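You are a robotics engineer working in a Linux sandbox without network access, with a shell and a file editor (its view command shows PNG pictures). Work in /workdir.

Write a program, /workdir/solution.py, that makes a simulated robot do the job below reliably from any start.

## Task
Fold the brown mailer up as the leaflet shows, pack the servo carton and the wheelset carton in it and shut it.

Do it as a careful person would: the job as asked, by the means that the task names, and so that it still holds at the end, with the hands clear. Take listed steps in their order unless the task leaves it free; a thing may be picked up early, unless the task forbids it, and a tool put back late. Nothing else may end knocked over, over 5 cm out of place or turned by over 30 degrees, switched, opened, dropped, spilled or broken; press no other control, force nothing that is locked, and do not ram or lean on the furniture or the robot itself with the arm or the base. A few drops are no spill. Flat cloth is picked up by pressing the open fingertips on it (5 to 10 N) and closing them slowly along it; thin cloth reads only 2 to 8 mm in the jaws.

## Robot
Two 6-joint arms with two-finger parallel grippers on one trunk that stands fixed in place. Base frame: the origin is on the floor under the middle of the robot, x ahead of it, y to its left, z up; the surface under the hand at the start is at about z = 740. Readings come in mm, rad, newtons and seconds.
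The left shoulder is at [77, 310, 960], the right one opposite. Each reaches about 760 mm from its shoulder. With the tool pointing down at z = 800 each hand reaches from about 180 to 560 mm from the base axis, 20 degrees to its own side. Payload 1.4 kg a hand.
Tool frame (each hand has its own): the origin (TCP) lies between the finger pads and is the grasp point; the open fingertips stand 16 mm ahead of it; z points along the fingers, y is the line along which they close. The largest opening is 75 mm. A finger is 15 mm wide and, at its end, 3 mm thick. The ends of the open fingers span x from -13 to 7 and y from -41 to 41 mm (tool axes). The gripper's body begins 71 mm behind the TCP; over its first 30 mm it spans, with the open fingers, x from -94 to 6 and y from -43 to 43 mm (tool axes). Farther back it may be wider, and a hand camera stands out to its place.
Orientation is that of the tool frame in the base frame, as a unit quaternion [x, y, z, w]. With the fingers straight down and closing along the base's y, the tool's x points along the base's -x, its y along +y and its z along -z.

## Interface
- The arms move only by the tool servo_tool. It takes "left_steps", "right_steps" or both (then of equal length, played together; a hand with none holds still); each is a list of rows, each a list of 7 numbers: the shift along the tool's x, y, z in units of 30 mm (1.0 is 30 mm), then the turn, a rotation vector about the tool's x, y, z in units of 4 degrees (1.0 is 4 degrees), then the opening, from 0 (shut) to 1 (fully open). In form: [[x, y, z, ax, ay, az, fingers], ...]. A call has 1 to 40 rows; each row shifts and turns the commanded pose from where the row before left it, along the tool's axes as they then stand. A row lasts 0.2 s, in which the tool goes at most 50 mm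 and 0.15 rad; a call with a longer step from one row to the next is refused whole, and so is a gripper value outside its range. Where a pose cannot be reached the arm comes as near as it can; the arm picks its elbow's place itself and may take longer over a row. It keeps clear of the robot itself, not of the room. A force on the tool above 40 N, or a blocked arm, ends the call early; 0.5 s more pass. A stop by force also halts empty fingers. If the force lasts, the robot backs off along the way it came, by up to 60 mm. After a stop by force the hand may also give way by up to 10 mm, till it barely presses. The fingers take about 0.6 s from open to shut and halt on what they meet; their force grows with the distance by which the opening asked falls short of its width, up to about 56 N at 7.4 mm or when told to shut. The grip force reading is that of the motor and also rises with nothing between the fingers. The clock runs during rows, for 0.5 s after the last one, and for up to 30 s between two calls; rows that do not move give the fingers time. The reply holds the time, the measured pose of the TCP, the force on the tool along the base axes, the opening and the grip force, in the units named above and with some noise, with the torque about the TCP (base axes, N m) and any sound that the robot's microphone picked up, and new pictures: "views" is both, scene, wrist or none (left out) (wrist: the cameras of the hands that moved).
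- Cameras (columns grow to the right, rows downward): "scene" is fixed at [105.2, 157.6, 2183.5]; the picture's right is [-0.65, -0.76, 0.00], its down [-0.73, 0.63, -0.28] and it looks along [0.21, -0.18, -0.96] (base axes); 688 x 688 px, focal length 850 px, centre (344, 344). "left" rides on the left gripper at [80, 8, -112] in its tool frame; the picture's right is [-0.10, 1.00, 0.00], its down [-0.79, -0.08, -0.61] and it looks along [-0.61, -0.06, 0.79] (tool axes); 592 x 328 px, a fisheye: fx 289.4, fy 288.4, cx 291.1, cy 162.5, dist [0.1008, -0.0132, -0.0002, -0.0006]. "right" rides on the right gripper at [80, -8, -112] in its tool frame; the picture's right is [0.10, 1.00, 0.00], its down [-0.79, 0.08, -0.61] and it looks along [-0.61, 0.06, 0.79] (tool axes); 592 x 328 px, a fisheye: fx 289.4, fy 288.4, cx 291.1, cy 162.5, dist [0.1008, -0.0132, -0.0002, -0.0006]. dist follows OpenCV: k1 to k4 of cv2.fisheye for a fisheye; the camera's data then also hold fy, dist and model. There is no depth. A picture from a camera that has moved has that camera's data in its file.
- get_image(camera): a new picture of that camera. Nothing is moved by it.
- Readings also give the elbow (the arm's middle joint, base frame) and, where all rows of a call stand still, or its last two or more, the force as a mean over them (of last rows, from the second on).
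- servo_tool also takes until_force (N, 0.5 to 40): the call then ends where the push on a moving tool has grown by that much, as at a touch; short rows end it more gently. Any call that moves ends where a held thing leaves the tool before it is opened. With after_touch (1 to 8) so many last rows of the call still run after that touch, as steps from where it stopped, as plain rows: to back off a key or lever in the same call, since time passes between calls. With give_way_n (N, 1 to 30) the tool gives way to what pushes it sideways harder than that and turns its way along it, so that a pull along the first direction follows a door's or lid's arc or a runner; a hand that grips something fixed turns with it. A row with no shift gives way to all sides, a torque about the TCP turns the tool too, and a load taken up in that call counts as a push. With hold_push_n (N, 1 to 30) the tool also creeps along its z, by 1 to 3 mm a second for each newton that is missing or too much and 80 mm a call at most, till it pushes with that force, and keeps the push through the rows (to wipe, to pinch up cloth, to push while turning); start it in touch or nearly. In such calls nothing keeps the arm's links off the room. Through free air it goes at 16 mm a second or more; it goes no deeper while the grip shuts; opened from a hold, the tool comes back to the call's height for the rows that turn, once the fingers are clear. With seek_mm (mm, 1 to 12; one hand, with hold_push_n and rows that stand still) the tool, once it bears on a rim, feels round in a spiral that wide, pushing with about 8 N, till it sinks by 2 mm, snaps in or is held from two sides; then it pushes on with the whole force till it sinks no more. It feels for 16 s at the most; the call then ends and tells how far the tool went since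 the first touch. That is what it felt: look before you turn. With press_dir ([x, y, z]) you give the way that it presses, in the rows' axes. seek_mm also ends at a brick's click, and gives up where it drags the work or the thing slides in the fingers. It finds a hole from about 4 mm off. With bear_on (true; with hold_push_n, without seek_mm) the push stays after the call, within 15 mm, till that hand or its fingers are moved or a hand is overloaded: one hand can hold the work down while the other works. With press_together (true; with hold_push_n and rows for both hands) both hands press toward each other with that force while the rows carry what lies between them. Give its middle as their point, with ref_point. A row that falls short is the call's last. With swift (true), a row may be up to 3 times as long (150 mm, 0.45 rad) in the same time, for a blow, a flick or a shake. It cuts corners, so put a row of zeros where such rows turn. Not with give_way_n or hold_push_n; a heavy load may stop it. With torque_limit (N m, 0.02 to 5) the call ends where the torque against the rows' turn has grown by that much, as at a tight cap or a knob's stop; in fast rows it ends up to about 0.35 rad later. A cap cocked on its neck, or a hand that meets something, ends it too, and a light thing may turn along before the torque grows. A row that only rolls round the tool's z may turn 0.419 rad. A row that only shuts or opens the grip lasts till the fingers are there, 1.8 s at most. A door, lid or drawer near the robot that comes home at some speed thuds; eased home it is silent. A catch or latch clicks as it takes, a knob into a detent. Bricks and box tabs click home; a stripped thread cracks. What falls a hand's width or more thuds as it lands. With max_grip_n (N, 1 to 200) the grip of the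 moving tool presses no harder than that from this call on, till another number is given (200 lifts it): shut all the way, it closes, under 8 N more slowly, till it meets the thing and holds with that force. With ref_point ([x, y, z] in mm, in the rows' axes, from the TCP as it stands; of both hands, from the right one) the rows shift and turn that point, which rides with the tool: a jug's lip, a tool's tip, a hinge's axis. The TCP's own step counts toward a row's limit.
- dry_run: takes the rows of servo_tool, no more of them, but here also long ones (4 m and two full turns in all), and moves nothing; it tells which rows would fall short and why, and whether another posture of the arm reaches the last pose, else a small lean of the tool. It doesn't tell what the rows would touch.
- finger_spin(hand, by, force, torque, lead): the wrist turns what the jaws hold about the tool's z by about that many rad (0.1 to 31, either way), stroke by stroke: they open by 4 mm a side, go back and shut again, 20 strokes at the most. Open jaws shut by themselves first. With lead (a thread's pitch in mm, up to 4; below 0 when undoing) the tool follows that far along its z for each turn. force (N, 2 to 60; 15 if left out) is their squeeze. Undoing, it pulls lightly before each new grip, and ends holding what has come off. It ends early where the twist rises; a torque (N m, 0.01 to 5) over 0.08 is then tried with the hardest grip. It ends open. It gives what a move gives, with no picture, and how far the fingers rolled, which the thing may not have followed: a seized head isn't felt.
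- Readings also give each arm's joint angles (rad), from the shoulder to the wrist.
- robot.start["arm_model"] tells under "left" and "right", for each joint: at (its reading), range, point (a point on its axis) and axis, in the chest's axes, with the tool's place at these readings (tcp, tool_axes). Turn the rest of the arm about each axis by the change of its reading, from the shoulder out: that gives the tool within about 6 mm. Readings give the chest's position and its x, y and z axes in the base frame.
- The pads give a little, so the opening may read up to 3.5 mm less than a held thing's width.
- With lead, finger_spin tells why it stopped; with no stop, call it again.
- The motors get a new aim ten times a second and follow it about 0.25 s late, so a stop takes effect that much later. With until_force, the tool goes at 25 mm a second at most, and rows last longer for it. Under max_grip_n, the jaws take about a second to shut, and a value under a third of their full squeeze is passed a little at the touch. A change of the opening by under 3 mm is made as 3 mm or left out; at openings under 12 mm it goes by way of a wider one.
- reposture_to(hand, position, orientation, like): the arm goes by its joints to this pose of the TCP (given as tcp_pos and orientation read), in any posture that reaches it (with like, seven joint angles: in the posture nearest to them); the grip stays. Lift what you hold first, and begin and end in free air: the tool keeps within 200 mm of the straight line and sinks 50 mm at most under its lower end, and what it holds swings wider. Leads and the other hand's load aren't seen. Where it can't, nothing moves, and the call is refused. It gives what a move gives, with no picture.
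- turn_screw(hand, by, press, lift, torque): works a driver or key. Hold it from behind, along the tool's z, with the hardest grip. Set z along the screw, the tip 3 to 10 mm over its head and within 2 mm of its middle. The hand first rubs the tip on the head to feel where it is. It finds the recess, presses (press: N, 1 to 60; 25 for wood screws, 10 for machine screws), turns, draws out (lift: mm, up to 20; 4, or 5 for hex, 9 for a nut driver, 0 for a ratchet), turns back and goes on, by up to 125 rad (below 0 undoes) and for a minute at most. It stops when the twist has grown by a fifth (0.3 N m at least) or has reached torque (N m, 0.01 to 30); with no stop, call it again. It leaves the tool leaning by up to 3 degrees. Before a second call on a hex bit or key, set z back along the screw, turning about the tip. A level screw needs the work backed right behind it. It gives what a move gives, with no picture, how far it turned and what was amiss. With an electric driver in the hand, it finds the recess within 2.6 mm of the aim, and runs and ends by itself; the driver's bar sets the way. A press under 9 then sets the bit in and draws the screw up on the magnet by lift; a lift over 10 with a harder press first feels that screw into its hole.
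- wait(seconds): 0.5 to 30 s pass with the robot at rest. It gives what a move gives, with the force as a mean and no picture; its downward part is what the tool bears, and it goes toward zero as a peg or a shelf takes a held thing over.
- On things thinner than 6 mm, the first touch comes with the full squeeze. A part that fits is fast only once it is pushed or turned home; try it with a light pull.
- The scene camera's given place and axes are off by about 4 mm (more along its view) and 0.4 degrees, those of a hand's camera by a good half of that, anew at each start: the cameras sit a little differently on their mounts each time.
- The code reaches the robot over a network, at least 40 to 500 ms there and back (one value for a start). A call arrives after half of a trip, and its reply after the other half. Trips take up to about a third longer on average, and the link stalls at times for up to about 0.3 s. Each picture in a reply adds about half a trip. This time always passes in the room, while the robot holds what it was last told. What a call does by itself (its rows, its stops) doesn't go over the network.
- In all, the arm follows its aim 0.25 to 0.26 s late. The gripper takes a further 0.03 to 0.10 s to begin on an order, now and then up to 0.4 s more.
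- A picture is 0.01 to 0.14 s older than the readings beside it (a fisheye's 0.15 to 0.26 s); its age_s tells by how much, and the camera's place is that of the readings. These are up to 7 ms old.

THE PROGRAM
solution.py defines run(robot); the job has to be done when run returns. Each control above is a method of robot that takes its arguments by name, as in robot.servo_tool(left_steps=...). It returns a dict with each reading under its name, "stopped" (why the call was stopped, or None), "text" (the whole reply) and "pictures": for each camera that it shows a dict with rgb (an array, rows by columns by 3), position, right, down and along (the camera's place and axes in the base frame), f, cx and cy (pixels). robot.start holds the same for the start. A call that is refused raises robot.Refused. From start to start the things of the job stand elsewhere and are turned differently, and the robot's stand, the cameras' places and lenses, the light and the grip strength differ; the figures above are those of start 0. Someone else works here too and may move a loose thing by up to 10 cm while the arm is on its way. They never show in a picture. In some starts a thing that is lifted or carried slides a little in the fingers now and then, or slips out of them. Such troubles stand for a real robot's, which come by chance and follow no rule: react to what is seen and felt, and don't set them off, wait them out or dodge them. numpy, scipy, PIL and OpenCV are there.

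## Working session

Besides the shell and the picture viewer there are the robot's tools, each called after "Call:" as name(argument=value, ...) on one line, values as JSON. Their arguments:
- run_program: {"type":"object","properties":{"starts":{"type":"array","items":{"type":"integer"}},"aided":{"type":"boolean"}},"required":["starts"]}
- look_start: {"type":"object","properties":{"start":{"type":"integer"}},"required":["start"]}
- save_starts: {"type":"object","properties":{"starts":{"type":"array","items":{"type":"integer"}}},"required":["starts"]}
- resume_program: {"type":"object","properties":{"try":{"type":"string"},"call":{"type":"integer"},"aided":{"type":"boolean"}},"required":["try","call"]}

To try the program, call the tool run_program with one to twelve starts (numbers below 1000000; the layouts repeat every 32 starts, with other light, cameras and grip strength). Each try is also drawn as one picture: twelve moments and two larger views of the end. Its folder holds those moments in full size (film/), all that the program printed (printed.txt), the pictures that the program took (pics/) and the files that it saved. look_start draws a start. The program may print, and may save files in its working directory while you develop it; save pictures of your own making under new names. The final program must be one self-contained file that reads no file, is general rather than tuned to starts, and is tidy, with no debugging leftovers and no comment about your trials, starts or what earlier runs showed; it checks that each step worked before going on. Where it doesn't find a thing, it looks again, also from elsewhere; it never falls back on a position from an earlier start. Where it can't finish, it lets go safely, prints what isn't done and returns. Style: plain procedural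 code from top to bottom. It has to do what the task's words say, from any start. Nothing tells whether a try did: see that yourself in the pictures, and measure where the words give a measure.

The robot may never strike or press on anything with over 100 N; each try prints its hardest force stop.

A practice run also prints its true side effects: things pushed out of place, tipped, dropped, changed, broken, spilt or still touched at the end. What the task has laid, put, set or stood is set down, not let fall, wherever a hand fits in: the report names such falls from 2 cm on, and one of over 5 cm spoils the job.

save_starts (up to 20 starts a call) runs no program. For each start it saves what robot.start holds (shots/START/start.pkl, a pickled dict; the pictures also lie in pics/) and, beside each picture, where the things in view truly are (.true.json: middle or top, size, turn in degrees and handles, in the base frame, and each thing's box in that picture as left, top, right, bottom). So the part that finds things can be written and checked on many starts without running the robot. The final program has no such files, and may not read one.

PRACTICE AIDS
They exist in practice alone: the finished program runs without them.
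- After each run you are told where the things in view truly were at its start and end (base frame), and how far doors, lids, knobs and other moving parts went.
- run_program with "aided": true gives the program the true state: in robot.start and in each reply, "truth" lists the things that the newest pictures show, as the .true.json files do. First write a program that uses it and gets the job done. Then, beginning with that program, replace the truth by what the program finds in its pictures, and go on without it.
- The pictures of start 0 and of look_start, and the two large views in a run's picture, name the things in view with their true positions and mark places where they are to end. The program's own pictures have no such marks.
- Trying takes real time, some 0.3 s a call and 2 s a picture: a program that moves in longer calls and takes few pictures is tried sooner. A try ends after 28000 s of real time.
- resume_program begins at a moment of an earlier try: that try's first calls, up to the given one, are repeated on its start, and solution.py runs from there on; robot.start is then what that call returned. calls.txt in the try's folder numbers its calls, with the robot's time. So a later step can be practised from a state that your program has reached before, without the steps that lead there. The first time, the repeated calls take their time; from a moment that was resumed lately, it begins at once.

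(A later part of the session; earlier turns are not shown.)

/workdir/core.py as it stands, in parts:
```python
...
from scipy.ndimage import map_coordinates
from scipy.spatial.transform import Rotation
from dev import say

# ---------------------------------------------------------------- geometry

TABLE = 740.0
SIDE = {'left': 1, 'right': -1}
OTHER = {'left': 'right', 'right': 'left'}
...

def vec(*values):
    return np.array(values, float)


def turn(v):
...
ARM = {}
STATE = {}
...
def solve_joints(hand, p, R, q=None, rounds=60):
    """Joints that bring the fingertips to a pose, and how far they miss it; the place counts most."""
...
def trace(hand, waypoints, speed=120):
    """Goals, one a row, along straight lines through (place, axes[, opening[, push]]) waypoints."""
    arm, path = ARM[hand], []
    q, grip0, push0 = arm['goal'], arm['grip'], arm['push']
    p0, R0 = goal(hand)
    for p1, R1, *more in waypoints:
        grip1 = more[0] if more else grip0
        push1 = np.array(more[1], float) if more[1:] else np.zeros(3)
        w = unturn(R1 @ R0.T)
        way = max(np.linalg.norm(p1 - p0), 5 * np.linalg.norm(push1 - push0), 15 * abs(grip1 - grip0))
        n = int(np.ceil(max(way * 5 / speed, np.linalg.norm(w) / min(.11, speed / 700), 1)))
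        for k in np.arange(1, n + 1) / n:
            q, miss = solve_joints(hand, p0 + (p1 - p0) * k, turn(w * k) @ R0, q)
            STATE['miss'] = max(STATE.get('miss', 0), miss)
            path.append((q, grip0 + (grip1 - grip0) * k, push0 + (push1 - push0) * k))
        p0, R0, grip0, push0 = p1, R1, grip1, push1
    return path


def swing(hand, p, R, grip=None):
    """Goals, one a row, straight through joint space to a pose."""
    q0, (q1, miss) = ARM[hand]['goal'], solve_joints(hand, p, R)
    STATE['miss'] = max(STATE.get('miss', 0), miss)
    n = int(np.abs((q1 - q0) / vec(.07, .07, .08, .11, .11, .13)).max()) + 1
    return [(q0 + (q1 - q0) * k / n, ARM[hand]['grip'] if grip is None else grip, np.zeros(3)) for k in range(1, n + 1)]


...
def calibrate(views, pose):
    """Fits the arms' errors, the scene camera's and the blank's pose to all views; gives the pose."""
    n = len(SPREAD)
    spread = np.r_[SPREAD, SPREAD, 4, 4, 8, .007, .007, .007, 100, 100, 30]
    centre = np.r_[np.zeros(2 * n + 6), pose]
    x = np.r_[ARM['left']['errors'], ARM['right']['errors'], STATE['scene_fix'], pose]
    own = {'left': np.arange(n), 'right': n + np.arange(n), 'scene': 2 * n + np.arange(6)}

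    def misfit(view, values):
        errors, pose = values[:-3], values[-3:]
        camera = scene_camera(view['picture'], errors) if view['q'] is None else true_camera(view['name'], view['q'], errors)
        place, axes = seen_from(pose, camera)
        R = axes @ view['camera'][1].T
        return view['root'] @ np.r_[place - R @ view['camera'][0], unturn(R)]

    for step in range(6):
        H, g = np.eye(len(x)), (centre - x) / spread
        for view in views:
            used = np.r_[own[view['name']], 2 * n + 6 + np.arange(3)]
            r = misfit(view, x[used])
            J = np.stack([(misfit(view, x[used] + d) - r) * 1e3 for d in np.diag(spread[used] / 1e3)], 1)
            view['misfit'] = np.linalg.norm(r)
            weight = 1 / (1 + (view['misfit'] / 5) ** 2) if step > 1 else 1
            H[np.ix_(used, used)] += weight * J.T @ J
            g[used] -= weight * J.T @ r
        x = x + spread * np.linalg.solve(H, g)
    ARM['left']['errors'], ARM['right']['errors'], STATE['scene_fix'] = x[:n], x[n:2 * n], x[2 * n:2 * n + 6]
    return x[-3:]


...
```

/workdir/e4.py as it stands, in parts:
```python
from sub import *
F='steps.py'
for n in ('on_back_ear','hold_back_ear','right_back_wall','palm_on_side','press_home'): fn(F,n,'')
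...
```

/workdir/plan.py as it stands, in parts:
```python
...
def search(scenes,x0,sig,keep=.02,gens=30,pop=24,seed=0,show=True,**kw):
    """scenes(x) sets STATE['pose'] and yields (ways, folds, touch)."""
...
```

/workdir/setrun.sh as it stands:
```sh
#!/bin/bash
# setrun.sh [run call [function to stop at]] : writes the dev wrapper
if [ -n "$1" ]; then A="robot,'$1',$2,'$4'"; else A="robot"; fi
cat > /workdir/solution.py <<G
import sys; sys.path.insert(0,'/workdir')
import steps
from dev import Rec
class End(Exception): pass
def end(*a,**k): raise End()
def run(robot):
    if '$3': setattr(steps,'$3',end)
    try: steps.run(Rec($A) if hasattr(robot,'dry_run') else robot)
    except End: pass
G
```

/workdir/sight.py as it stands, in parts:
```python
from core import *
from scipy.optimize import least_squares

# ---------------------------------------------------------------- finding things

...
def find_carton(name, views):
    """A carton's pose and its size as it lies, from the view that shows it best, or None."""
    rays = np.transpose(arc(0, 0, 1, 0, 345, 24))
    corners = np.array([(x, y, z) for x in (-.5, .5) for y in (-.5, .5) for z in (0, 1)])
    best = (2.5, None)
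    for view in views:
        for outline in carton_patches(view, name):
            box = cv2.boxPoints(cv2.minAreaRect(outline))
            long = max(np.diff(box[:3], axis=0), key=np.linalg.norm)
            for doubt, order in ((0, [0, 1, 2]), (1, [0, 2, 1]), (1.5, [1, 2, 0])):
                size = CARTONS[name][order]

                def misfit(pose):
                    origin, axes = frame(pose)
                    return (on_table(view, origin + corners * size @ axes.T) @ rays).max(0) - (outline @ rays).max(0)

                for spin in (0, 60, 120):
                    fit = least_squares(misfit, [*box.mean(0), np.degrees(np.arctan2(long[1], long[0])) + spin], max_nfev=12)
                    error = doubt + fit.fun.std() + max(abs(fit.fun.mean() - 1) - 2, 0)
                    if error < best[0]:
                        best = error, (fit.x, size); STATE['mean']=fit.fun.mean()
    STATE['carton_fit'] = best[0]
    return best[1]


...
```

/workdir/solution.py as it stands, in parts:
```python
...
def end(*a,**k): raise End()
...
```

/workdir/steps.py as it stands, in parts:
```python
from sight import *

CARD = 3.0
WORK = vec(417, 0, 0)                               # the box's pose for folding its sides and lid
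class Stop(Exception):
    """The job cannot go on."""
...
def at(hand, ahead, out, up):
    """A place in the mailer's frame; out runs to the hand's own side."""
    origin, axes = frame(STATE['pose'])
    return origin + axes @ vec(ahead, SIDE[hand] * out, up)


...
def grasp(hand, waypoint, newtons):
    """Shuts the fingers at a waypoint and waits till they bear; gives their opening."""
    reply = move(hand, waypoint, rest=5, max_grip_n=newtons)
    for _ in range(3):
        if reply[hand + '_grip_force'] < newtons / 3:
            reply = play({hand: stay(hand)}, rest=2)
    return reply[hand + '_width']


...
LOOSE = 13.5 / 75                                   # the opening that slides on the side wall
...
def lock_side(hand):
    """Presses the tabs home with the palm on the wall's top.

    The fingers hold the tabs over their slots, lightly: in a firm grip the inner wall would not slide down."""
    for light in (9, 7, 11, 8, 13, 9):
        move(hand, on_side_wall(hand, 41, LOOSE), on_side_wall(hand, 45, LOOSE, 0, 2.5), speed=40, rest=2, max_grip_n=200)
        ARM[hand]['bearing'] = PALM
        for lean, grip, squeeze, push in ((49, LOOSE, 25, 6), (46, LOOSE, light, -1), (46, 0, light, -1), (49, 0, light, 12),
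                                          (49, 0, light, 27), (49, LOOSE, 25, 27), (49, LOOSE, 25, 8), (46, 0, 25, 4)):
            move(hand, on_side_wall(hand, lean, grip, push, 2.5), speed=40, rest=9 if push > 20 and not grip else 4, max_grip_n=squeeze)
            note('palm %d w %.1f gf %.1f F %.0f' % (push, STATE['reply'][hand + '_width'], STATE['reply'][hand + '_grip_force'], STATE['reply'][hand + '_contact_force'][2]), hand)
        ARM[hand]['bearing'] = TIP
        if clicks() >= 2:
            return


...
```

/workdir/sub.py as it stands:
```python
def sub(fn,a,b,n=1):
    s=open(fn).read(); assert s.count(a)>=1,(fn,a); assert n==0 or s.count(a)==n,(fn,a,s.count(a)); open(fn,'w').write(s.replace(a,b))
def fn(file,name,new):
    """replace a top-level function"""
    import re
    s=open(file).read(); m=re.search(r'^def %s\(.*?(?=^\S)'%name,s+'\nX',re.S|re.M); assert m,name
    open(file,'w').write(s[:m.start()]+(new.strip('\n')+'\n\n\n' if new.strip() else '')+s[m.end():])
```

```bash
cd /workdir && python3 - <<'E'
from sub import *
sub('steps.py',"for lean, grip, squeeze, push in ((49, LOOSE, 25, 6)","for lean, grip, newtons, push in ((49, LOOSE, 25, 6)")
sub('steps.py',"max_grip_n=squeeze)","max_grip_n=newtons)")
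E
cat > build.py <<'E'
"""Builds the self-contained solution from core.py, sight.py and steps.py."""
import re, sys
core, sight, steps = (open(f'/workdir/{n}.py').read() for n in ('core', 'sight', 'steps'))
def drop(text, a, b=''):
    assert a in text, a
    return text.replace(a, b)
core = drop(core, 'from dev import say\n')
core = drop(core, 'from scipy.spatial', 'from scipy.optimize import least_squares\nfrom scipy.spatial')
core = drop(core, "q, miss = solve_joints(hand, p0 +", "q, _ = solve_joints(hand, p0 +")
core = drop(core, "q0, (q1, miss) = ARM[hand]['goal'], solve_joints(hand, p, R)\n", "q0, q1 = ARM[hand]['goal'], solve_joints(hand, p, R)[0]\n")
core = drop(core, "            view['misfit'] = np.linalg.norm(r)\n")
core = drop(core, "(view['misfit'] / 5)", "(np.linalg.norm(r) / 5)")
sight = drop(sight, 'from core import *\nfrom scipy.optimize import least_squares\n\n')
sight = drop(sight, "; STATE['mean']=fit.fun.mean()")
steps = drop(steps, 'from sight import *\n\n')
steps = re.sub(r"def note\(.*?\n\n\n", "", steps, count=1, flags=re.S)
head = re.match(r"(.*?)\n\n\n(class Stop.*?)\n\n\n(?=# ----)", steps, flags=re.S)
steps = steps[head.end():]
core = drop(core, "TABLE = 740.0\n", "TABLE = 740.0\n" + head[1] + "\n")
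core = drop(core, "def vec(*values):", head[2] + "\n\n\ndef vec(*values):")
doc = '''"""Folds the brown mailer, packs the servo carton and the wheelset carton in it and shuts it.

Lengths are in mm; angles are in degrees, but those of the joints in rad."""
'''
text = doc + core.rstrip() + '\n\n\n' + sight.rstrip() + '\n\n\n' + steps
lines = [l for l in text.split('\n') if not re.match(r"\s*(note\(|say\(|STATE\['(miss|dbg|carton_fit)'\])", l)]
text = '\n'.join(lines)
assert not re.search(r'\b(say|note|dev)\(', text)
compile(text, 'solution', 'exec')
open(sys.argv[1] if sys.argv[1:] else '/workdir/solution.py', 'w').write(text)
E
python3 build.py final.py && wc final.py && (python3 -m pyflakes final.py 2>&1 | head); sed -n 1,40p final.py; ./setrun.sh "" "" survey; cat solution.py
```

```text
 1606  9568 71883 final.py
python3.13: No module named pyflakes
"""Folds the brown mailer, packs the servo carton and the wheelset carton in it and shuts it.

Lengths are in mm; angles are in degrees, but those of the joints in rad."""
import re

import cv2
import numpy as np
from scipy.ndimage import map_coordinates
from scipy.optimize import least_squares
from scipy.spatial.transform import Rotation

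# ---------------------------------------------------------------- geometry

TABLE = 740.0
CARD = 3.0
WORK = vec(417, 0, 0)                               # the box's pose for folding its sides and lid
SIDE = {'left': 1, 'right': -1}
OTHER = {'left': 'right', 'right': 'left'}
DOWN = np.diag([-1.0, 1.0, -1.0])
EYE = np.eye(3)


class Stop(Exception):
    """The job cannot go on."""


def vec(*values):
    return np.array(values, float)


def turn(v):
    """Rotation matrix of a rotation vector."""
    return cv2.Rodrigues(np.asarray(v, float))[0]


def unturn(R):
    """Rotation vector of a rotation matrix."""
    return Rotation.from_matrix(R).as_rotvec()


import sys; sys.path.insert(0,'/workdir')
import steps
from dev import Rec
class End(Exception): pass
def end(*a,**k): raise End()
def run(robot):
    if 'survey': setattr(steps,'survey',end)
    try: steps.run(Rec(robot) if hasattr(robot,'dry_run') else robot)
    except End: pass
```

Call:
run_program(starts=[0], aided=true)

```text
start 0: the program ran to its end; ended at 3 s after 1 calls; force stops 0; side effects: none; picture: runs/070_start0/film.png
truly, at the start (base frame, mm): brown mailer middle [372.0, -31.0, 741.0], turned -121.0 degrees; servo carton middle [417.0, 243.0, 750.0], turned 26.0 degrees; brown mailer inside top [376.0, -33.0, 743.0], turned -121.0 degrees; wheelset carton middle [402.0, -308.0, 749.0], turned 2.0 degrees; brown mailer right inner wall middle [273.0, -196.0, 741.0], turned to 0.0 degrees (shut 90.0, open 0.0); brown mailer right lid wing middle [467.0, -206.0, 741.0], turned to 0.0 degrees (shut 90.0, open 0.0); brown mailer left front ear middle [355.0, 106.0, 741.0], turned to -0.0 degrees (shut 90.0, open 0.0); brown mailer right wall top middle [291.0, -166.0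, 741.0], turned to 0.0 degrees (shut 90.0, open 0.0); brown mailer right back ear middle [389.0, -168.0, 741.0], turned to 0.0 degrees (shut 90.0, open 0.0); brown mailer left inner wall middle [471.0, 133.0, 741.0], turned to 0.0 degrees (shut 90.0, open 0.0)
truly, at the end (base frame, mm): brown mailer middle [372.0, -31.0, 741.0], turned -121.0 degrees; servo carton middle [417.0, 243.0, 750.0], turned 26.0 degrees; brown mailer inside top [376.0, -33.0, 743.0], turned -121.0 degrees; wheelset carton middle [402.0, -308.0, 749.0], turned 2.0 degrees; brown mailer right inner wall middle [273.0, -196.0, 741.0], turned to 0.0 degrees (shut 90.0, open 0.0); brown mailer right wall top middle [291.0, -166.0, 741.0], turned to 0.0 degrees (shut 90.0, open 0.0)
truly, parts that move: brown mailer right inner wall turns from 90 (shut) to 0 (open) degrees: 0 at the start, 0 to 0 on the way, 0 at the end; brown mailer right lid wing turns from 90 (shut) to 0 (open) degrees: 0 at the start, 0 to 0 on the way, 0 at the end; brown mailer left front ear turns from 90 (shut) to 0 (open) degrees: -0 at the start, -0 to -0 on the way, -0 at the end; brown mailer right wall top turns from 90 (shut) to 0 (open) degrees: 0 at the start, 0 to 0 on the way, 0 at the end; brown mailer right back ear turns from 90 (shut) to 0 (open) degrees: 0 at the start, 0 to 0 on the way, 0 at the end; brown mailer left inner wall turns from 90 (shut) to 0 (open) degrees: 0 at the start, 0 to 0 on the way, 0 at the end
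```

```bash
cd /workdir && python3 - <<'E'
from sub import *
sub('build.py','''core = drop(core, "TABLE = 740.0\\n", "TABLE = 740.0\\n" + head[1] + "\\n")''','''card, work = head[1].split("\\n")
core = drop(core, "TABLE = 740.0\\n", "TABLE = 740.0\\n" + card + "\\n")
steps = drop(steps, "def at(hand", work + "\\n\\n\\ndef at(hand")''')
E
python3 build.py && python3 -c "import solution; print('ok')" && grep -n "WORK = " -B3 -A4 solution.py
```

```text
ok
650-
651-# ---------------------------------------------------------------- the mailer's frame
652-
653:WORK = vec(417, 0, 0)                               # the box's pose for folding its sides and lid
654-
655-
656-def at(hand, ahead, out, up):
657-    """A place in the mailer's frame; out runs to the hand's own side."""
```

Call:
run_program(starts=[3008])

```text
start 3008: the program ran to its end; ended at 1045 s after 539 calls; force stops 0; side effects: none; picture: runs/071_start3008/film.png
truly, at the start (base frame, mm): brown mailer middle [372.0, -31.0, 741.0], turned -121.0 degrees; servo carton middle [417.0, 243.0, 750.0], turned 26.0 degrees; brown mailer inside top [376.0, -33.0, 743.0], turned -121.0 degrees; wheelset carton middle [402.0, -308.0, 749.0], turned 2.0 degrees; brown mailer right inner wall middle [273.0, -196.0, 741.0], turned to 0.0 degrees (shut 90.0, open 0.0); brown mailer right wall top middle [291.0, -166.0, 741.0], turned to 0.0 degrees (shut 90.0, open 0.0); brown mailer right back ear middle [389.0, -168.0, 741.0], turned to 0.0 degrees (shut 90.0, open 0.0); brown mailer left inner wall middle [471.0, 133.0, 741.0], turned to 0.0 degrees (shut 90.0, open 0.0); brown mailer right lid wing middle [467.0, -206.0, 741.0], turned to 0.0 degrees (shut 90.0, open 0.0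); brown mailer right outer wall middle [310.0, -135.0, 741.0], turned to -0.0 degrees (shut 90.0, open 0.0); brown mailer left front ear middle [355.0, 106.0, 741.0], turned to -0.0 degrees (shut 90.0, open 0.0)
truly, at the end (base frame, mm): brown mailer middle [424.0, 5.0, 741.0], turned -90.0 degrees; servo carton middle [432.0, 32.0, 753.0], turned 1.0 degrees
truly, parts that move: brown mailer right inner wall turns from 90 (shut) to 0 (open) degrees: 0 at the start, 0 to 117.2 on the way, 92.1 at the end; brown mailer right wall top turns from 90 (shut) to 0 (open) degrees: 0 at the start, 0 to 88.7 on the way, 87.3 at the end; brown mailer right back ear turns from 90 (shut) to 0 (open) degrees: 0 at the start, -0.8 to 152.5 on the way, 89.5 at the end; brown mailer left inner wall turns from 90 (shut) to 0 (open) degrees: 0 at the start, 0 to 135.6 on the way, 91.4 at the end; brown mailer right lid wing turns from 90 (shut) to 0 (open) degrees: 0 at the start, 0 to 163.8 on the way, 93.3 at the end; brown mailer right outer wall turns from 90 (shut) to 0 (open) degrees: -0 at the start, -0 to 90.4 on the way, 89.6 at the end; brown mailer left front ear turns from 90 (shut) to 0 (open) degrees: -0 at the start, -5.2 to 145.6 on the way, 89.5 at the end; brown mailer front wall turns from 90 (shut) to 0 (open) degrees: 0 at the start, -0.1 to 137.4 on the way, 89.3 at the end
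Done: the mailer is folded, packed and shut.
```

View /workdir/runs/071_start3008/film.png

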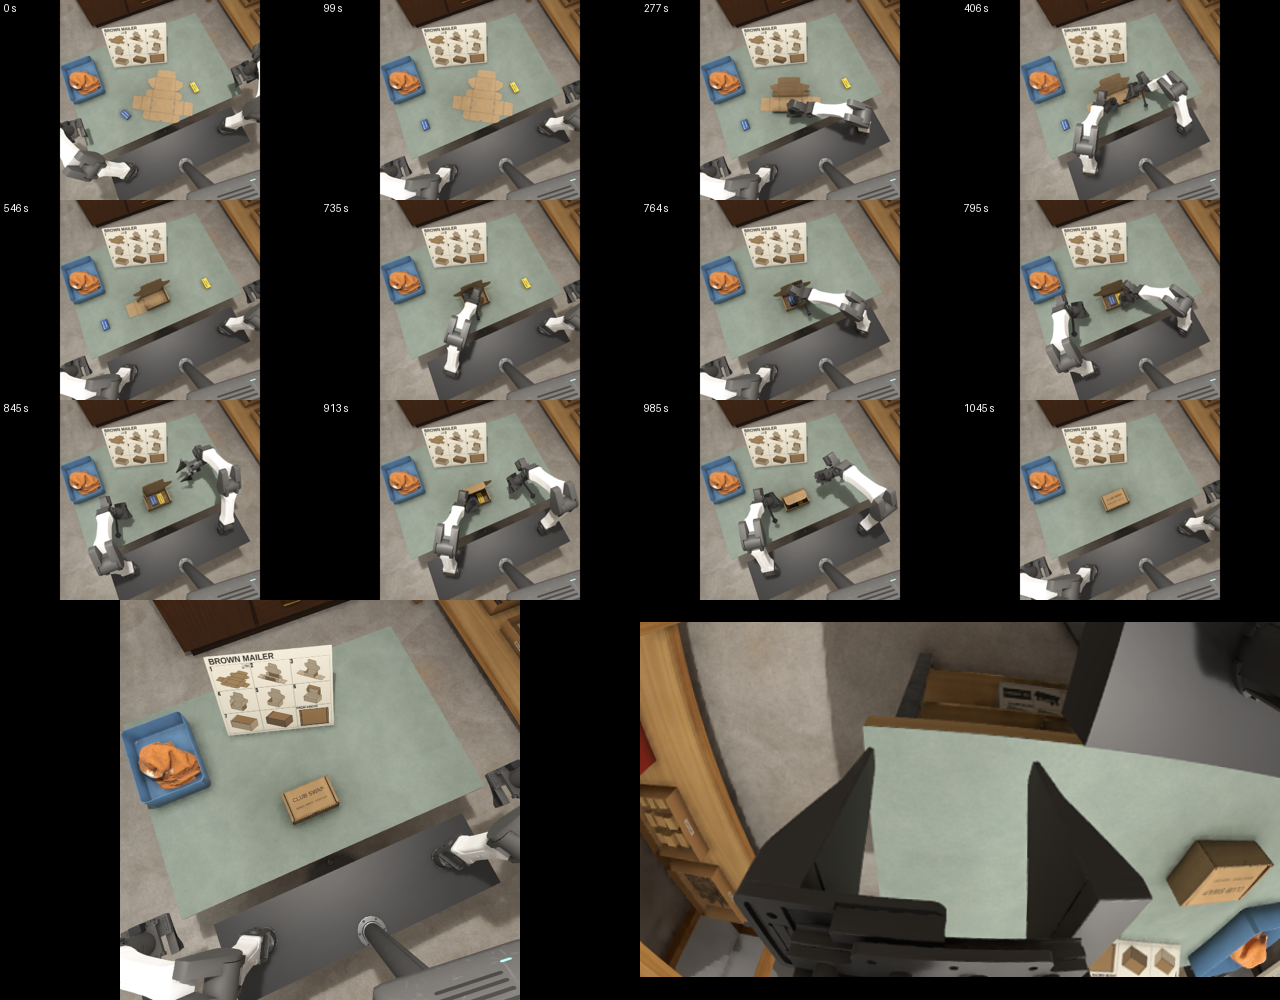

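```bash
cd /workdir && ls runs/071_start3008 runs/071_start3008/film && ls runs/071_start3008/pics | tail -8 && tail -5 runs/071_start3008/calls.txt
```

```text
runs/071_start3008:
calls.txt
film
film.png
pics
printed.txt
solution.py

runs/071_start3008/film:
00_0s.png
01_99s.png
02_277s.png
03_406s.png
04_546s.png
05_735s.png
06_764s.png
07_795s.png
08_845s.png
09_913s.png
10_985s.png
11_1045s.png
539_scene.json
539_scene.png
547_scene.json
547_scene.png
571_scene.json
571_scene.png
573_right.json
573_right.png
535 1032.4 s servo_tool
536 1032.6 s get_image
537 1038.7 s servo_tool
538 1038.9 s get_image
539 1044.7 s servo_tool
```

```bash
cd /workdir && cp solution.py final071.py && ./setrun.sh
```

```text
(no output)
```

Call:
run_program(starts=[1,3,4,5,6,7], aided=true)

```text
start 1: the program ran to its end; ended at 1183 s after 527 calls; force stops 0; side effects: none; picture: runs/072_start1/film.png
truly, at the start (base frame, mm): brown mailer middle [382.0, -14.0, 741.0], turned -117.0 degrees; servo carton middle [351.0, 222.0, 750.0], turned -100.0 degrees; brown mailer inside top [385.0, -16.0, 743.0], turned -117.0 degrees; wheelset carton middle [403.0, -405.0, 749.0], turned 73.0 degrees; brown mailer front wall middle [305.0, 25.0, 741.0], turned to 0.0 degrees (shut 90.0, open 0.0); brown mailer left front ear middle [356.0, 121.0, 741.0], turned to -0.0 degrees (shut 90.0, open 0.0); brown mailer right inner wall middle [293.0, -185.0, 741.0], turned to 0.0 degrees (shut 90.0, open 0.0); brown mailer right front ear middle [256.0, -72.0, 741.0], turned to -0.0 degrees (shut 90.0, open 0.0); brown mailer right wall top middle [310.0, -154.0, 741.0], turned to 0.0 degrees (shut 90.0, open 0.0); brown mailer right outer wall middle [326.0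, -122.0, 741.0], turned to -0.0 degrees (shut 90.0, open 0.0); brown mailer left outer wall middle [437.0, 93.0, 741.0], turned to -0.0 degrees (shut 90.0, open 0.0); brown mailer right back ear middle [407.0, -150.0, 741.0], turned to 0.0 degrees (shut 90.0, open 0.0); brown mailer left wall top middle [454.0, 125.0, 741.0], turned to 0.0 degrees (shut 90.0, open 0.0); brown mailer back wall middle [459.0, -54.0, 741.0], turned to -0.0 degrees (shut 90.0, open 0.0); brown mailer left inner wall middle [470.0, 156.0, 741.0], turned to 0.0 degrees (shut 90.0, open 0.0); brown mailer left back ear middle [507.0, 43.0, 741.0], turned to 0.0 degrees (shut 90.0, open 0.0)
truly, at the end (base frame, mm): brown mailer middle [424.0, 3.0, 742.0], turned -91.0 degrees; servo carton middle [424.0, 32.0, 753.0], turned 0.0 degrees
truly, parts that move: brown mailer front wall turns from 90 (shut) to 0 (open) degrees: 0 at the start, 0 to 136.9 on the way, 89.5 at the end; brown mailer left front ear turns from 90 (shut) to 0 (open) degrees: -0 at the start, -4.2 to 154.1 on the way, 89.5 at the end; brown mailer right inner wall turns from 90 (shut) to 0 (open) degrees: 0 at the start, 0 to 116.8 on the way, 91.2 at the end; brown mailer right front ear turns from 90 (shut) to 0 (open) degrees: -0 at the start, -4.2 to 148.8 on the way, 89.5 at the end; brown mailer right wall top turns from 90 (shut) to 0 (open) degrees: 0 at the start, 0 to 89.5 on the way, 88.2 at the end; brown mailer right outer wall turns from 90 (shut) to 0 (open) degrees: -0 at the start, -0 to 90.4 on the way, 89.6 at the end; brown mailer left outer wall turns from 90 (shut) to 0 (open) degrees: -0 at the start, -0.2 to 90.4 on the way, 89.6 at the end; brown mailer right back ear turns from 90 (shut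) to 0 (open) degrees: 0 at the start, -0.8 to 155.5 on the way, 89.5 at the end
Done: the mailer is folded, packed and shut.

start 3: the program ran to its end; ended at 1174 s after 558 calls; force stops 0; side effects: none; picture: runs/072_start3/film.png
truly, at the start (base frame, mm): brown mailer middle [495.0, 23.0, 741.0], turned -131.0 degrees; servo carton middle [496.0, 303.0, 750.0], turned -28.0 degrees; brown mailer inside top [498.0, 20.0, 743.0], turned -131.0 degrees; wheelset carton middle [497.0, -322.0, 749.0], turned -42.0 degrees; brown mailer front wall middle [430.0, 79.0, 741.0], turned to 0.0 degrees (shut 90.0, open 0.0); brown mailer right front ear middle [359.0, -3.0, 741.0], turned to -0.0 degrees (shut 90.0, open 0.0); brown mailer left front ear middle [502.0, 161.0, 741.0], turned to -0.0 degrees (shut 90.0, open 0.0); brown mailer right outer wall middle [415.0, -69.0, 741.0], turned to -0.0 degrees (shut 90.0, open 0.0); brown mailer right inner wall middle [369.0, -122.0, 741.0], turned to 0.0 degrees (shut 90.0, open 0.0); brown mailer right wall top middle [392.0, -96.0, 741.0], turned to 0.0 degrees (shut 90.0, open 0.0); brown mailer left outer wall middle [574.0, 114.0, 741.0], turned to -0.0 degrees (shut 90.0, open 0.0); brown mailer left wall top middle [598.0, 141.0, 741.0], turned to 0.0 degrees (shut 90.0, open 0.0); brown mailer back wall middle [560.0, -34.0, 741.0], turned to -0.0 degrees (shut 90.0, open 0.0); brown mailer right back ear middle [488.0, -115.0, 741.0], turned to 0.0 degrees (shut 90.0, open 0.0); brown mailer left inner wall middle [621.0, 167.0, 741.0], turned to 0.0 degrees (shut 90.0, open 0.0); brown mailer left back ear middle [631.0, 49.0, 741.0], turned to 0.0 degrees (shut 90.0, open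 0.0)
truly, at the end (base frame, mm): brown mailer middle [433.0, -8.0, 741.0], turned -93.0 degrees; servo carton middle [437.0, 18.0, 753.0], turned -2.0 degrees
truly, parts that move: brown mailer front wall turns from 90 (shut) to 0 (open) degrees: 0 at the start, 0 to 136.7 on the way, 89.3 at the end; brown mailer right front ear turns from 90 (shut) to 0 (open) degrees: -0 at the start, -4 to 149.7 on the way, 89.5 at the end; brown mailer left front ear turns from 90 (shut) to 0 (open) degrees: -0 at the start, -4 to 150.7 on the way, 89.5 at the end; brown mailer right outer wall turns from 90 (shut) to 0 (open) degrees: -0 at the start, -0 to 90.4 on the way, 89.6 at the end; brown mailer right inner wall turns from 90 (shut) to 0 (open) degrees: 0 at the start, 0 to 111.5 on the way, 91.3 at the end; brown mailer right wall top turns from 90 (shut) to 0 (open) degrees: 0 at the start, 0 to 89.4 on the way, 88.1 at the end; brown mailer left outer wall turns from 90 (shut) to 0 (open) degrees: -0 at the start, -0 to 90.4 on the way, 89.6 at the end; brown mailer left wall top turns from 90 (shut) to 0 (open) degrees: 0 at the start, -0.1 to 99 on the way, 93 at the end
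Done: the mailer is folded, packed and shut.

start 4: the program ran to its end; ended at 1164 s after 536 calls; force stops 0; side effects: none; picture: runs/072_start4/film.png
truly, at the start (base frame, mm): brown mailer middle [435.0, 85.0, 741.0], turned -124.0 degrees; servo carton middle [439.0, 381.0, 750.0], turned 51.0 degrees; brown mailer inside top [439.0, 83.0, 743.0], turned -124.0 degrees; wheelset carton middle [496.0, -269.0, 749.0], turned 154.0 degrees; brown mailer left front ear middle [426.0, 223.0, 741.0], turned to -0.0 degrees (shut 90.0, open 0.0); brown mailer front wall middle [364.0, 134.0, 741.0], turned to 0.0 degrees (shut 90.0, open 0.0); brown mailer left outer wall middle [504.0, 185.0, 741.0], turned to -0.0 degrees (shut 90.0, open 0.0); brown mailer right front ear middle [304.0, 44.0, 741.0], turned to -0.0 degrees (shut 90.0, open 0.0); brown mailer left wall top middle [524.0, 215.0, 741.0], turned to 0.0 degrees (shut 90.0, open 0.0); brown mailer left inner wall middle [544.0, 244.0, 741.0], turned to 0.0 degrees (shut 90.0, open 0.0); brown mailer right outer wall middle [367.0, -15.0, 741.0], turned to -0.0 degrees (shut 90.0, open 0.0); brown mailer left back ear middle [567.0, 127.0, 741.0], turned to 0.0 degrees (shut 90.0, open 0.0); brown mailer back wall middle [507.0, 37.0, 741.0], turned to -0.0 degrees (shut 90.0, open 0.0); brown mailer right wall top middle [347.0, -44.0, 741.0], turned to 0.0 degrees (shut 90.0, open 0.0); brown mailer right inner wall middle [327.0, -73.0, 741.0], turned to 0.0 degrees (shut 90.0, open 0.0); brown mailer right back ear middle [444.0, -52.0, 741.0], turned to 0.0 degrees (shut 90.0, open 0.0)
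truly, at the end (base frame, mm): brown mailer middle [426.0, -2.0, 741.0], turned -91.0 degrees; servo carton middle [431.0, 27.0, 753.0], turned 0.0 degrees
truly, parts that move: brown mailer left front ear turns from 90 (shut) to 0 (open) degrees: -0 at the start, -4.1 to 152.7 on the way, 89.5 at the end; brown mailer front wall turns from 90 (shut) to 0 (open) degrees: 0 at the start, 0 to 136.8 on the way, 89.3 at the end; brown mailer left outer wall turns from 90 (shut) to 0 (open) degrees: -0 at the start, -0 to 90.4 on the way, 89.6 at the end; brown mailer right front ear turns from 90 (shut) to 0 (open) degrees: -0 at the start, -4.1 to 149.3 on the way, 89.5 at the end; brown mailer left wall top turns from 90 (shut) to 0 (open) degrees: 0 at the start, -0.2 to 98.9 on the way, 91.8 at the end; brown mailer left inner wall turns from 90 (shut) to 0 (open) degrees: 0 at the start, 0 to 102.9 on the way, 87.5 at the end; brown mailer right outer wall turns from 90 (shut) to 0 (open) degrees: -0 at the start, -0 to 90.4 on the way, 89.6 at the end; brown mailer left back ear turns from 90 (shut) to 0 (open) degrees: 0 at the start, -5.2 to 159.6 on the way, 90 at the end
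Done: the mailer is folded, packed and shut.

start 5: the program ran to its end; ended at 1017 s after 540 calls; force stops 0; side effects: none; picture: runs/072_start5/film.png
truly, at the start (base frame, mm): brown mailer middle [356.0, 49.0, 741.0], turned -51.0 degrees; servo carton middle [370.0, 325.0, 750.0], turned -139.0 degrees; brown mailer inside top [359.0, 52.0, 743.0], turned -51.0 degrees; wheelset carton middle [469.0, -277.0, 749.0], turned -78.0 degrees; brown mailer left outer wall middle [281.0, 144.0, 741.0], turned to -0.0 degrees (shut 90.0, open 0.0); brown mailer left wall top middle [258.0, 172.0, 741.0], turned to -0.0 degrees (shut 90.0, open 0.0); brown mailer left back ear middle [355.0, 187.0, 741.0], turned to 0.0 degrees (shut 90.0, open 0.0); brown mailer left inner wall middle [236.0, 199.0, 741.0], turned to 0.0 degrees (shut 90.0, open 0.0); brown mailer left front ear middle [222.0, 81.0, 741.0], turned to -0.0 degrees (shut 90.0, open 0.0); brown mailer back wall middle [424.0, 103.0, 741.0], turned to -0.0 degrees (shut 90.0, open 0.0); brown mailer front wall middle [289.0, -5.0, 741.0], turned to 0.0 degrees (shut 90.0, open 0.0); brown mailer left lid wing middle [427.0, 235.0, 741.0], turned to 0.0 degrees (shut 90.0, open 0.0); brown mailer lid middle [490.0, 156.0, 741.0], turned to -0.0 degrees (shut 90.0, open 0.0); brown mailer right front ear middle [358.0, -89.0, 741.0], turned to -0.0 degrees (shut 90.0, open 0.0); brown mailer right back ear middle [491.0, 17.0, 741.0], turned to 0.0 degrees (shut 90.0, open 0.0); brown mailer right outer wall middle [432.0, -45.0, 741.0], turned to -0.0 degrees (shut 90.0, open 0.0)
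truly, at the end (base frame, mm): brown mailer middle [421.0, 0.0, 742.0], turned -90.0 degrees; servo carton middle [421.0, 27.0, 753.0], turned -180.0 degrees
truly, parts that move: brown mailer left outer wall turns from 90 (shut) to 0 (open) degrees: -0 at the start, -0 to 90.5 on the way, 89.6 at the end; brown mailer left wall top turns from 90 (shut) to 0 (open) degrees: -0 at the start, -0 to 95 on the way, 95 at the end; brown mailer left back ear turns from 90 (shut) to 0 (open) degrees: 0 at the start, -0.9 to 155.3 on the way, 89.5 at the end; brown mailer left inner wall turns from 90 (shut) to 0 (open) degrees: 0 at the start, 0 to 123.4 on the way, 85.4 at the end; brown mailer left front ear turns from 90 (shut) to 0 (open) degrees: -0 at the start, -7.7 to 151.1 on the way, 89.5 at the end; brown mailer back wall turns from 90 (shut) to 0 (open) degrees: -0 at the start, -0 to 138 on the way, 91.1 at the end; brown mailer front wall turns from 90 (shut) to 0 (open) degrees: 0 at the start, -0.1 to 138.7 on the way, 89.6 at the end; brown mailer left lid wing turns from 90 (shut) to 0 (open) degrees: 0 at the start, 0 to 162.5 on the way, 95.9 at the end
Done: the mailer is folded, packed and shut.

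start 6: the program ran to its end; ended at 1100 s after 533 calls; force stops 0; side effects: none; picture: runs/072_start6/film.png
truly, at the start (base frame, mm): brown mailer middle [398.0, -159.0, 741.0], turned -86.0 degrees; servo carton middle [473.0, 222.0, 750.0], turned -18.0 degrees; brown mailer inside top [402.0, -159.0, 743.0], turned -86.0 degrees; wheelset carton middle [434.0, -493.0, 749.0], turned -25.0 degrees; brown mailer left front ear middle [306.0, -56.0, 741.0], turned to -0.0 degrees (shut 90.0, open 0.0); brown mailer left inner wall middle [386.0, 32.0, 741.0], turned to 0.0 degrees (shut 90.0, open 0.0); brown mailer left wall top middle [388.0, -3.0, 741.0], turned to 0.0 degrees (shut 90.0, open 0.0); brown mailer left outer wall middle [390.0, -39.0, 741.0], turned to -0.0 degrees (shut 90.0, open 0.0); brown mailer front wall middle [312.0, -165.0, 741.0], turned to 0.0 degrees (shut 90.0, open 0.0); brown mailer left back ear middle [476.0, -45.0, 741.0], turned to 0.0 degrees (shut 90.0, open 0.0); brown mailer back wall middle [485.0, -154.0, 741.0], turned to -0.0 degrees (shut 90.0, open 0.0); brown mailer left lid wing middle [563.0, -48.0, 741.0], turned to 0.0 degrees (shut 90.0, open 0.0); brown mailer right inner wall middle [411.0, -351.0, 741.0], turned to 0.0 degrees (shut 90.0, open 0.0); brown mailer right front ear middle [320.0, -274.0, 741.0], turned to -0.0 degrees (shut 90.0, open 0.0); brown mailer right wall top middle [408.0, -316.0, 741.0], turned to 0.0 degrees (shut 90.0, open 0.0); brown mailer right outer wall middle [406.0, -280.0, 741.0], turned to -0.0 degrees (shut 90.0, open 0.0)
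truly, at the end (base frame, mm): brown mailer middle [423.0, -10.0, 741.0], turned -93.0 degrees; servo carton middle [421.0, 16.0, 753.0], turned -3.0 degrees
truly, parts that move: brown mailer left front ear turns from 90 (shut) to 0 (open) degrees: -0 at the start, -9.2 to 151.4 on the way, 89.5 at the end; brown mailer left inner wall turns from 90 (shut) to 0 (open) degrees: 0 at the start, 0 to 115.1 on the way, 91.8 at the end; brown mailer left wall top turns from 90 (shut) to 0 (open) degrees: 0 at the start, 0 to 88.9 on the way, 87.6 at the end; brown mailer left outer wall turns from 90 (shut) to 0 (open) degrees: -0 at the start, -0 to 90.4 on the way, 89.6 at the end; brown mailer front wall turns from 90 (shut) to 0 (open) degrees: 0 at the start, 0 to 139.4 on the way, 89.3 at the end; brown mailer left back ear turns from 90 (shut) to 0 (open) degrees: 0 at the start, -0.9 to 154.8 on the way, 89.5 at the end; brown mailer back wall turns from 90 (shut) to 0 (open) degrees: -0 at the start, -0 to 138.3 on the way, 91 at the end; brown mailer left lid wing turns from 90 (shut) to 0 (open) degrees: 0 at the start, 0 to 159.5 on the way, 94.1 at the end
Done: the mailer is folded, packed and shut.

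start 7: the program ran to its end; ended at 1233 s after 563 calls; force stops 0; side effects: none; picture: runs/072_start7/film.png
truly, at the start (base frame, mm): brown mailer middle [481.0, -68.0, 741.0], turned -136.0 degrees; servo carton middle [471.0, 208.0, 750.0], turned 70.0 degrees; brown mailer inside top [484.0, -71.0, 743.0], turned -136.0 degrees; wheelset carton middle [485.0, -438.0, 749.0], turned 83.0 degrees; brown mailer right inner wall middle [343.0, -201.0, 741.0], turned to 0.0 degrees (shut 90.0, open 0.0); brown mailer right wall top middle [368.0, -177.0, 741.0], turned to 0.0 degrees (shut 90.0, open 0.0); brown mailer right outer wall middle [394.0, -152.0, 741.0], turned to -0.0 degrees (shut 90.0, open 0.0); brown mailer right back ear middle [462.0, -205.0, 741.0], turned to 0.0 degrees (shut 90.0, open 0.0); brown mailer right front ear middle [344.0, -82.0, 741.0], turned to -0.0 degrees (shut 90.0, open 0.0); brown mailer front wall middle [422.0, -6.0, 741.0], turned to 0.0 degrees (shut 90.0, open 0.0); brown mailer right lid wing middle [528.0, -262.0, 741.0], turned to 0.0 degrees (shut 90.0, open 0.0); brown mailer left front ear middle [501.0, 69.0, 741.0], turned to -0.0 degrees (shut 90.0, open 0.0); brown mailer back wall middle [542.0, -131.0, 741.0], turned to -0.0 degrees (shut 90.0, open 0.0); brown mailer lid middle [600.0, -192.0, 741.0], turned to -0.0 degrees (shut 90.0, open 0.0); brown mailer left outer wall middle [569.0, 16.0, 741.0], turned to -0.0 degrees (shut 90.0, open 0.0); brown mailer left wall top middle [595.0, 41.0, 741.0], turned to 0.0 degrees (shut 90.0, open 0.0)
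truly, at the end (base frame, mm): brown mailer middle [423.0, -3.0, 741.0], turned -92.0 degrees; servo carton middle [419.0, 23.0, 753.0], turned -1.0 degrees
truly, parts that move: brown mailer right inner wall turns from 90 (shut) to 0 (open) degrees: 0 at the start, 0 to 114 on the way, 92.1 at the end; brown mailer right wall top turns from 90 (shut) to 0 (open) degrees: 0 at the start, 0 to 88.6 on the way, 87.2 at the end; brown mailer right outer wall turns from 90 (shut) to 0 (open) degrees: -0 at the start, -0.6 to 90.4 on the way, 89.6 at the end; brown mailer right back ear turns from 90 (shut) to 0 (open) degrees: 0 at the start, -0.9 to 154.1 on the way, 89.5 at the end; brown mailer right front ear turns from 90 (shut) to 0 (open) degrees: -0 at the start, -6.7 to 150.2 on the way, 89.5 at the end; brown mailer front wall turns from 90 (shut) to 0 (open) degrees: 0 at the start, 0 to 138.2 on the way, 89.4 at the end; brown mailer right lid wing turns from 90 (shut) to 0 (open) degrees: 0 at the start, 0 to 158.4 on the way, 93.7 at the end; brown mailer left front ear turns from 90 (shut) to 0 (open) degrees: -0 at the start, -6.7 to 155.2 on the way, 89.5 at the end
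Done: the mailer is folded, packed and shut.
```

```bash
cd /workdir && cat nn.sh && for s in 1 3 4 5 6 7; do echo "=== $s"; grep -c . runs/072_start$s/notes.txt; grep "STOP\|!!\|regain\|MISS" runs/072_start$s/notes.txt | cut -c1-200 | head -8; grep "look" runs/072_start$s/notes.txt | tail -2 | cut -c1-330; echo "palm cycles: $(grep -c 'palm 12' runs/072_start$s/notes.txt) pinched: $(grep -c pinched runs/072_start$s/notes.txt) astride: $(grep -c astride runs/072_start$s/notes.txt) edges: $(grep -c ' edge ' runs/072_start$s/notes.txt) clamped: $(grep -c clamped runs/072_start$s/notes.txt) took: $(grep -c took runs/072_start$s/notes.txt)"; grep ">>" runs/072_start$s/notes.txt | cut -c1-160; done
```

```text
#!/bin/bash
# nn.sh run from to [exclude-pattern]
awk -v f=$2 -v t=$3 '{n=($1=="!!"||$1==">>")?($1=="!!"?$3:$2):$1; if(n+0>0) last=n+0; if(last>=f && last<=t) print}' runs/$1/notes.txt | sed 's/  */ /g; s/\[ /[/g; s/ \]/]/g' | grep -v "${4:-zzzz}" | cut -c1-${5:-170}
=== 1
277
460 1036 pinched 2.8 l [-57.2  52.2  45.4] f [-0.2  0.6  1.1] MISS 7.9
!! stopped 513 stopped in row 4 (right hand): the held thing left the tool; the commanded pose is now the measured one
524 look [417.8  -0.5  -1.1] err [-6.2 -3.5 -0.1] cost -22665 wrong 0 [384, 384]  | 
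526 look [416.7  -1.8  -1.1] err [-7.3 -4.8 -0.1] cost -37752 wrong 41 [-10, 72]  | BW=91.0 FW=89.5 LIW=85.4 LLW=92.6 LOW=89.6 LWT=95.0 lid=83.3 RBE=89.5 RIW=91.2 RLW=94.2 ROW=89.6 RWT=88.2 TF=95.8
palm cycles: 2 pinched: 6 astride: 1 edges: 3 clamped: 1 took: 4
   >> 158 ['the right forearm leant on something, up to 8 N']
   >> 159 ['the right forearm leant on something, up to 7 N']
   >> 160 ['the right forearm leant on something, up to 9 N']
   >> 161 ['the right forearm leant on something, up to 11 N']
   >> 162 ['the right forearm leant on something, up to 11 N']
   >> 163 ['the right forearm leant on something, up to 9 N']
   >> 164 ['the right forearm leant on something, up to 5 N']
   >> 165 ['the right forearm leant on something, up to 12 N']
   >> 166 ['the right forearm leant on something, up to 12 N']
   >> 167 ['the right forearm leant on something, up to 8 N']
   >> 168 ['the right forearm leant on something, up to 10 N']
   >> 169 ['the right forearm leant on something, up to 10 N']
   >> 170 ['the right forearm leant on something, up to 8 N']
   >> 171 ['the right forearm leant on something, up to 10 N']
   >> 173 ['the right forearm leant on something, up to 7 N']
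   >> 248 ['heard: click, click']
   >> 335 ['heard: click, click']
=== 3
267
492 1036 pinched 2.7 l [-51.   50.4  48.1] f [ 0.4 -1.1 -1.5] MISS 3.6
!! stopped 544 stopped in row 4 (right hand): the held thing left the tool; the commanded pose is now the measured one
555 look [422.1  -5.3  -2.8] err [-10.9   2.7   0.2] cost -21299 wrong 0 [96, 0]  | 
557 look [421.3  -6.1  -2.4] err [-11.7   1.9   0.6] cost -37432 wrong 101 [26, 117]  | BW=91.1 FW=89.3 LIW=86.4 LLW=91.9 LOW=89.6 LWT=93.0 lid=91.4 RBE=89.5 RIW=91.3 RLW=95.1 ROW=89.6 RWT=88.1 TF=88.2
palm cycles: 2 pinched: 6 astride: 1 edges: 3 clamped: 1 took: 6
   >> 256 ['heard: click, click']
   >> 338 ['heard: click, click']
=== 4
265
472 1024 pinched 2.9 l [-54.7  50.2  44.8] f [-0.1  0.8  1.6] MISS 2.8
533 look [422.5  -2.1  -0.4] err [-3.5 -0.1  0.6] cost -22998 wrong 0 [11, 58]  | 
535 look [421.3  -0.6   0. ] err [-4.7  1.4  1. ] cost -37732 wrong 274 [14, 196]  | BW=91.0 FW=89.3 LIW=87.5 LLW=94.2 LOW=89.6 LWT=91.8 lid=91.5 RBE=89.5 RIW=91.7 RLW=95.4 ROW=89.6 RWT=87.7 TF=88.1
palm cycles: 2 pinched: 6 astride: 1 edges: 3 clamped: 1 took: 5
   >> 163 ['the right forearm leant on something, up to 4 N']
   >> 164 ['the right forearm leant on something, up to 5 N']
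   >> 165 ['the right forearm leant on something, up to 5 N']
   >> 259 ['heard: click, click']
   >> 338 ['heard: click, click']
=== 5
269
468 884 pinched 2.7 l [-55.6  50.4  45.9] f [-0.   0.3  0.9] MISS 2.5
!! stopped 525 stopped in row 4 (right hand): the held thing left the tool; the commanded pose is now the measured one
537 look [415.2   2.7   0.4] err [-5.8  2.7  0.4] cost -24218 wrong 0 [3, -28]  | 
539 look [414.9   2.7   0.5] err [-6.1  2.7  0.5] cost -37574 wrong 138 [6, 101]  | BW=91.1 FW=89.6 LIW=85.4 LLW=95.9 LOW=89.6 LWT=95.0 lid=83.5 RBE=89.5 RIW=90.6 RLW=94.3 ROW=89.6 RWT=88.8 TF=95.7
palm cycles: 3 pinched: 6 astride: 1 edges: 3 clamped: 1 took: 4
   >> 252 ['heard: click, click']
   >> 338 ['heard: click, click']
=== 6
268
465 964 pinched 2.7 l [-56.7  50.5  46.1] f [0.1 0.8 2.5] MISS 1.8
!! stopped 518 stopped in row 4 (right hand): the held thing left the tool; the commanded pose is now the measured one
530 look [418.9  -2.   -2.3] err [-4.1  8.   0.7] cost -24677 wrong 0 [301, 644]  | 
532 look [418.3  -3.9  -2.1] err [-4.7  6.1  0.9] cost -38365 wrong 17 [24, 124]  | BW=91.0 FW=89.3 LIW=91.8 LLW=94.1 LOW=89.6 LWT=87.6 lid=91.5 RBE=89.5 RIW=90.5 RLW=93.4 ROW=89.6 RWT=88.9 TF=88.1
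palm cycles: 3 pinched: 6 astride: 1 edges: 3 clamped: 1 took: 4
   >> 255 ['heard: click, click']
   >> 343 ['heard: click, click']
=== 7
274
495 1085 pinched 2.7 l [-54.8  50.   46. ] f [-0.3  0.6  0.8] MISS 1.6
!! stopped 549 stopped in row 4 (right hand): the held thing left the tool; the commanded pose is now the measured one
560 look [415.1   1.5  -1.4] err [-7.9  4.5  0.6] cost -23724 wrong 0 [279, 540]  | 
562 look [413.7   0.5  -0.7] err [-9.3  3.5  1.3] cost -37316 wrong 335 [28, 128]  | BW=91.0 FW=89.4 LIW=86.8 LLW=95.0 LOW=89.6 LWT=92.5 lid=91.5 RBE=89.5 RIW=92.1 RLW=93.7 ROW=89.6 RWT=87.2 TF=88.1
palm cycles: 2 pinched: 7 astride: 1 edges: 3 clamped: 1 took: 4
   >> 246 ['heard: click, click']
   >> 334 ['heard: click, click']
```

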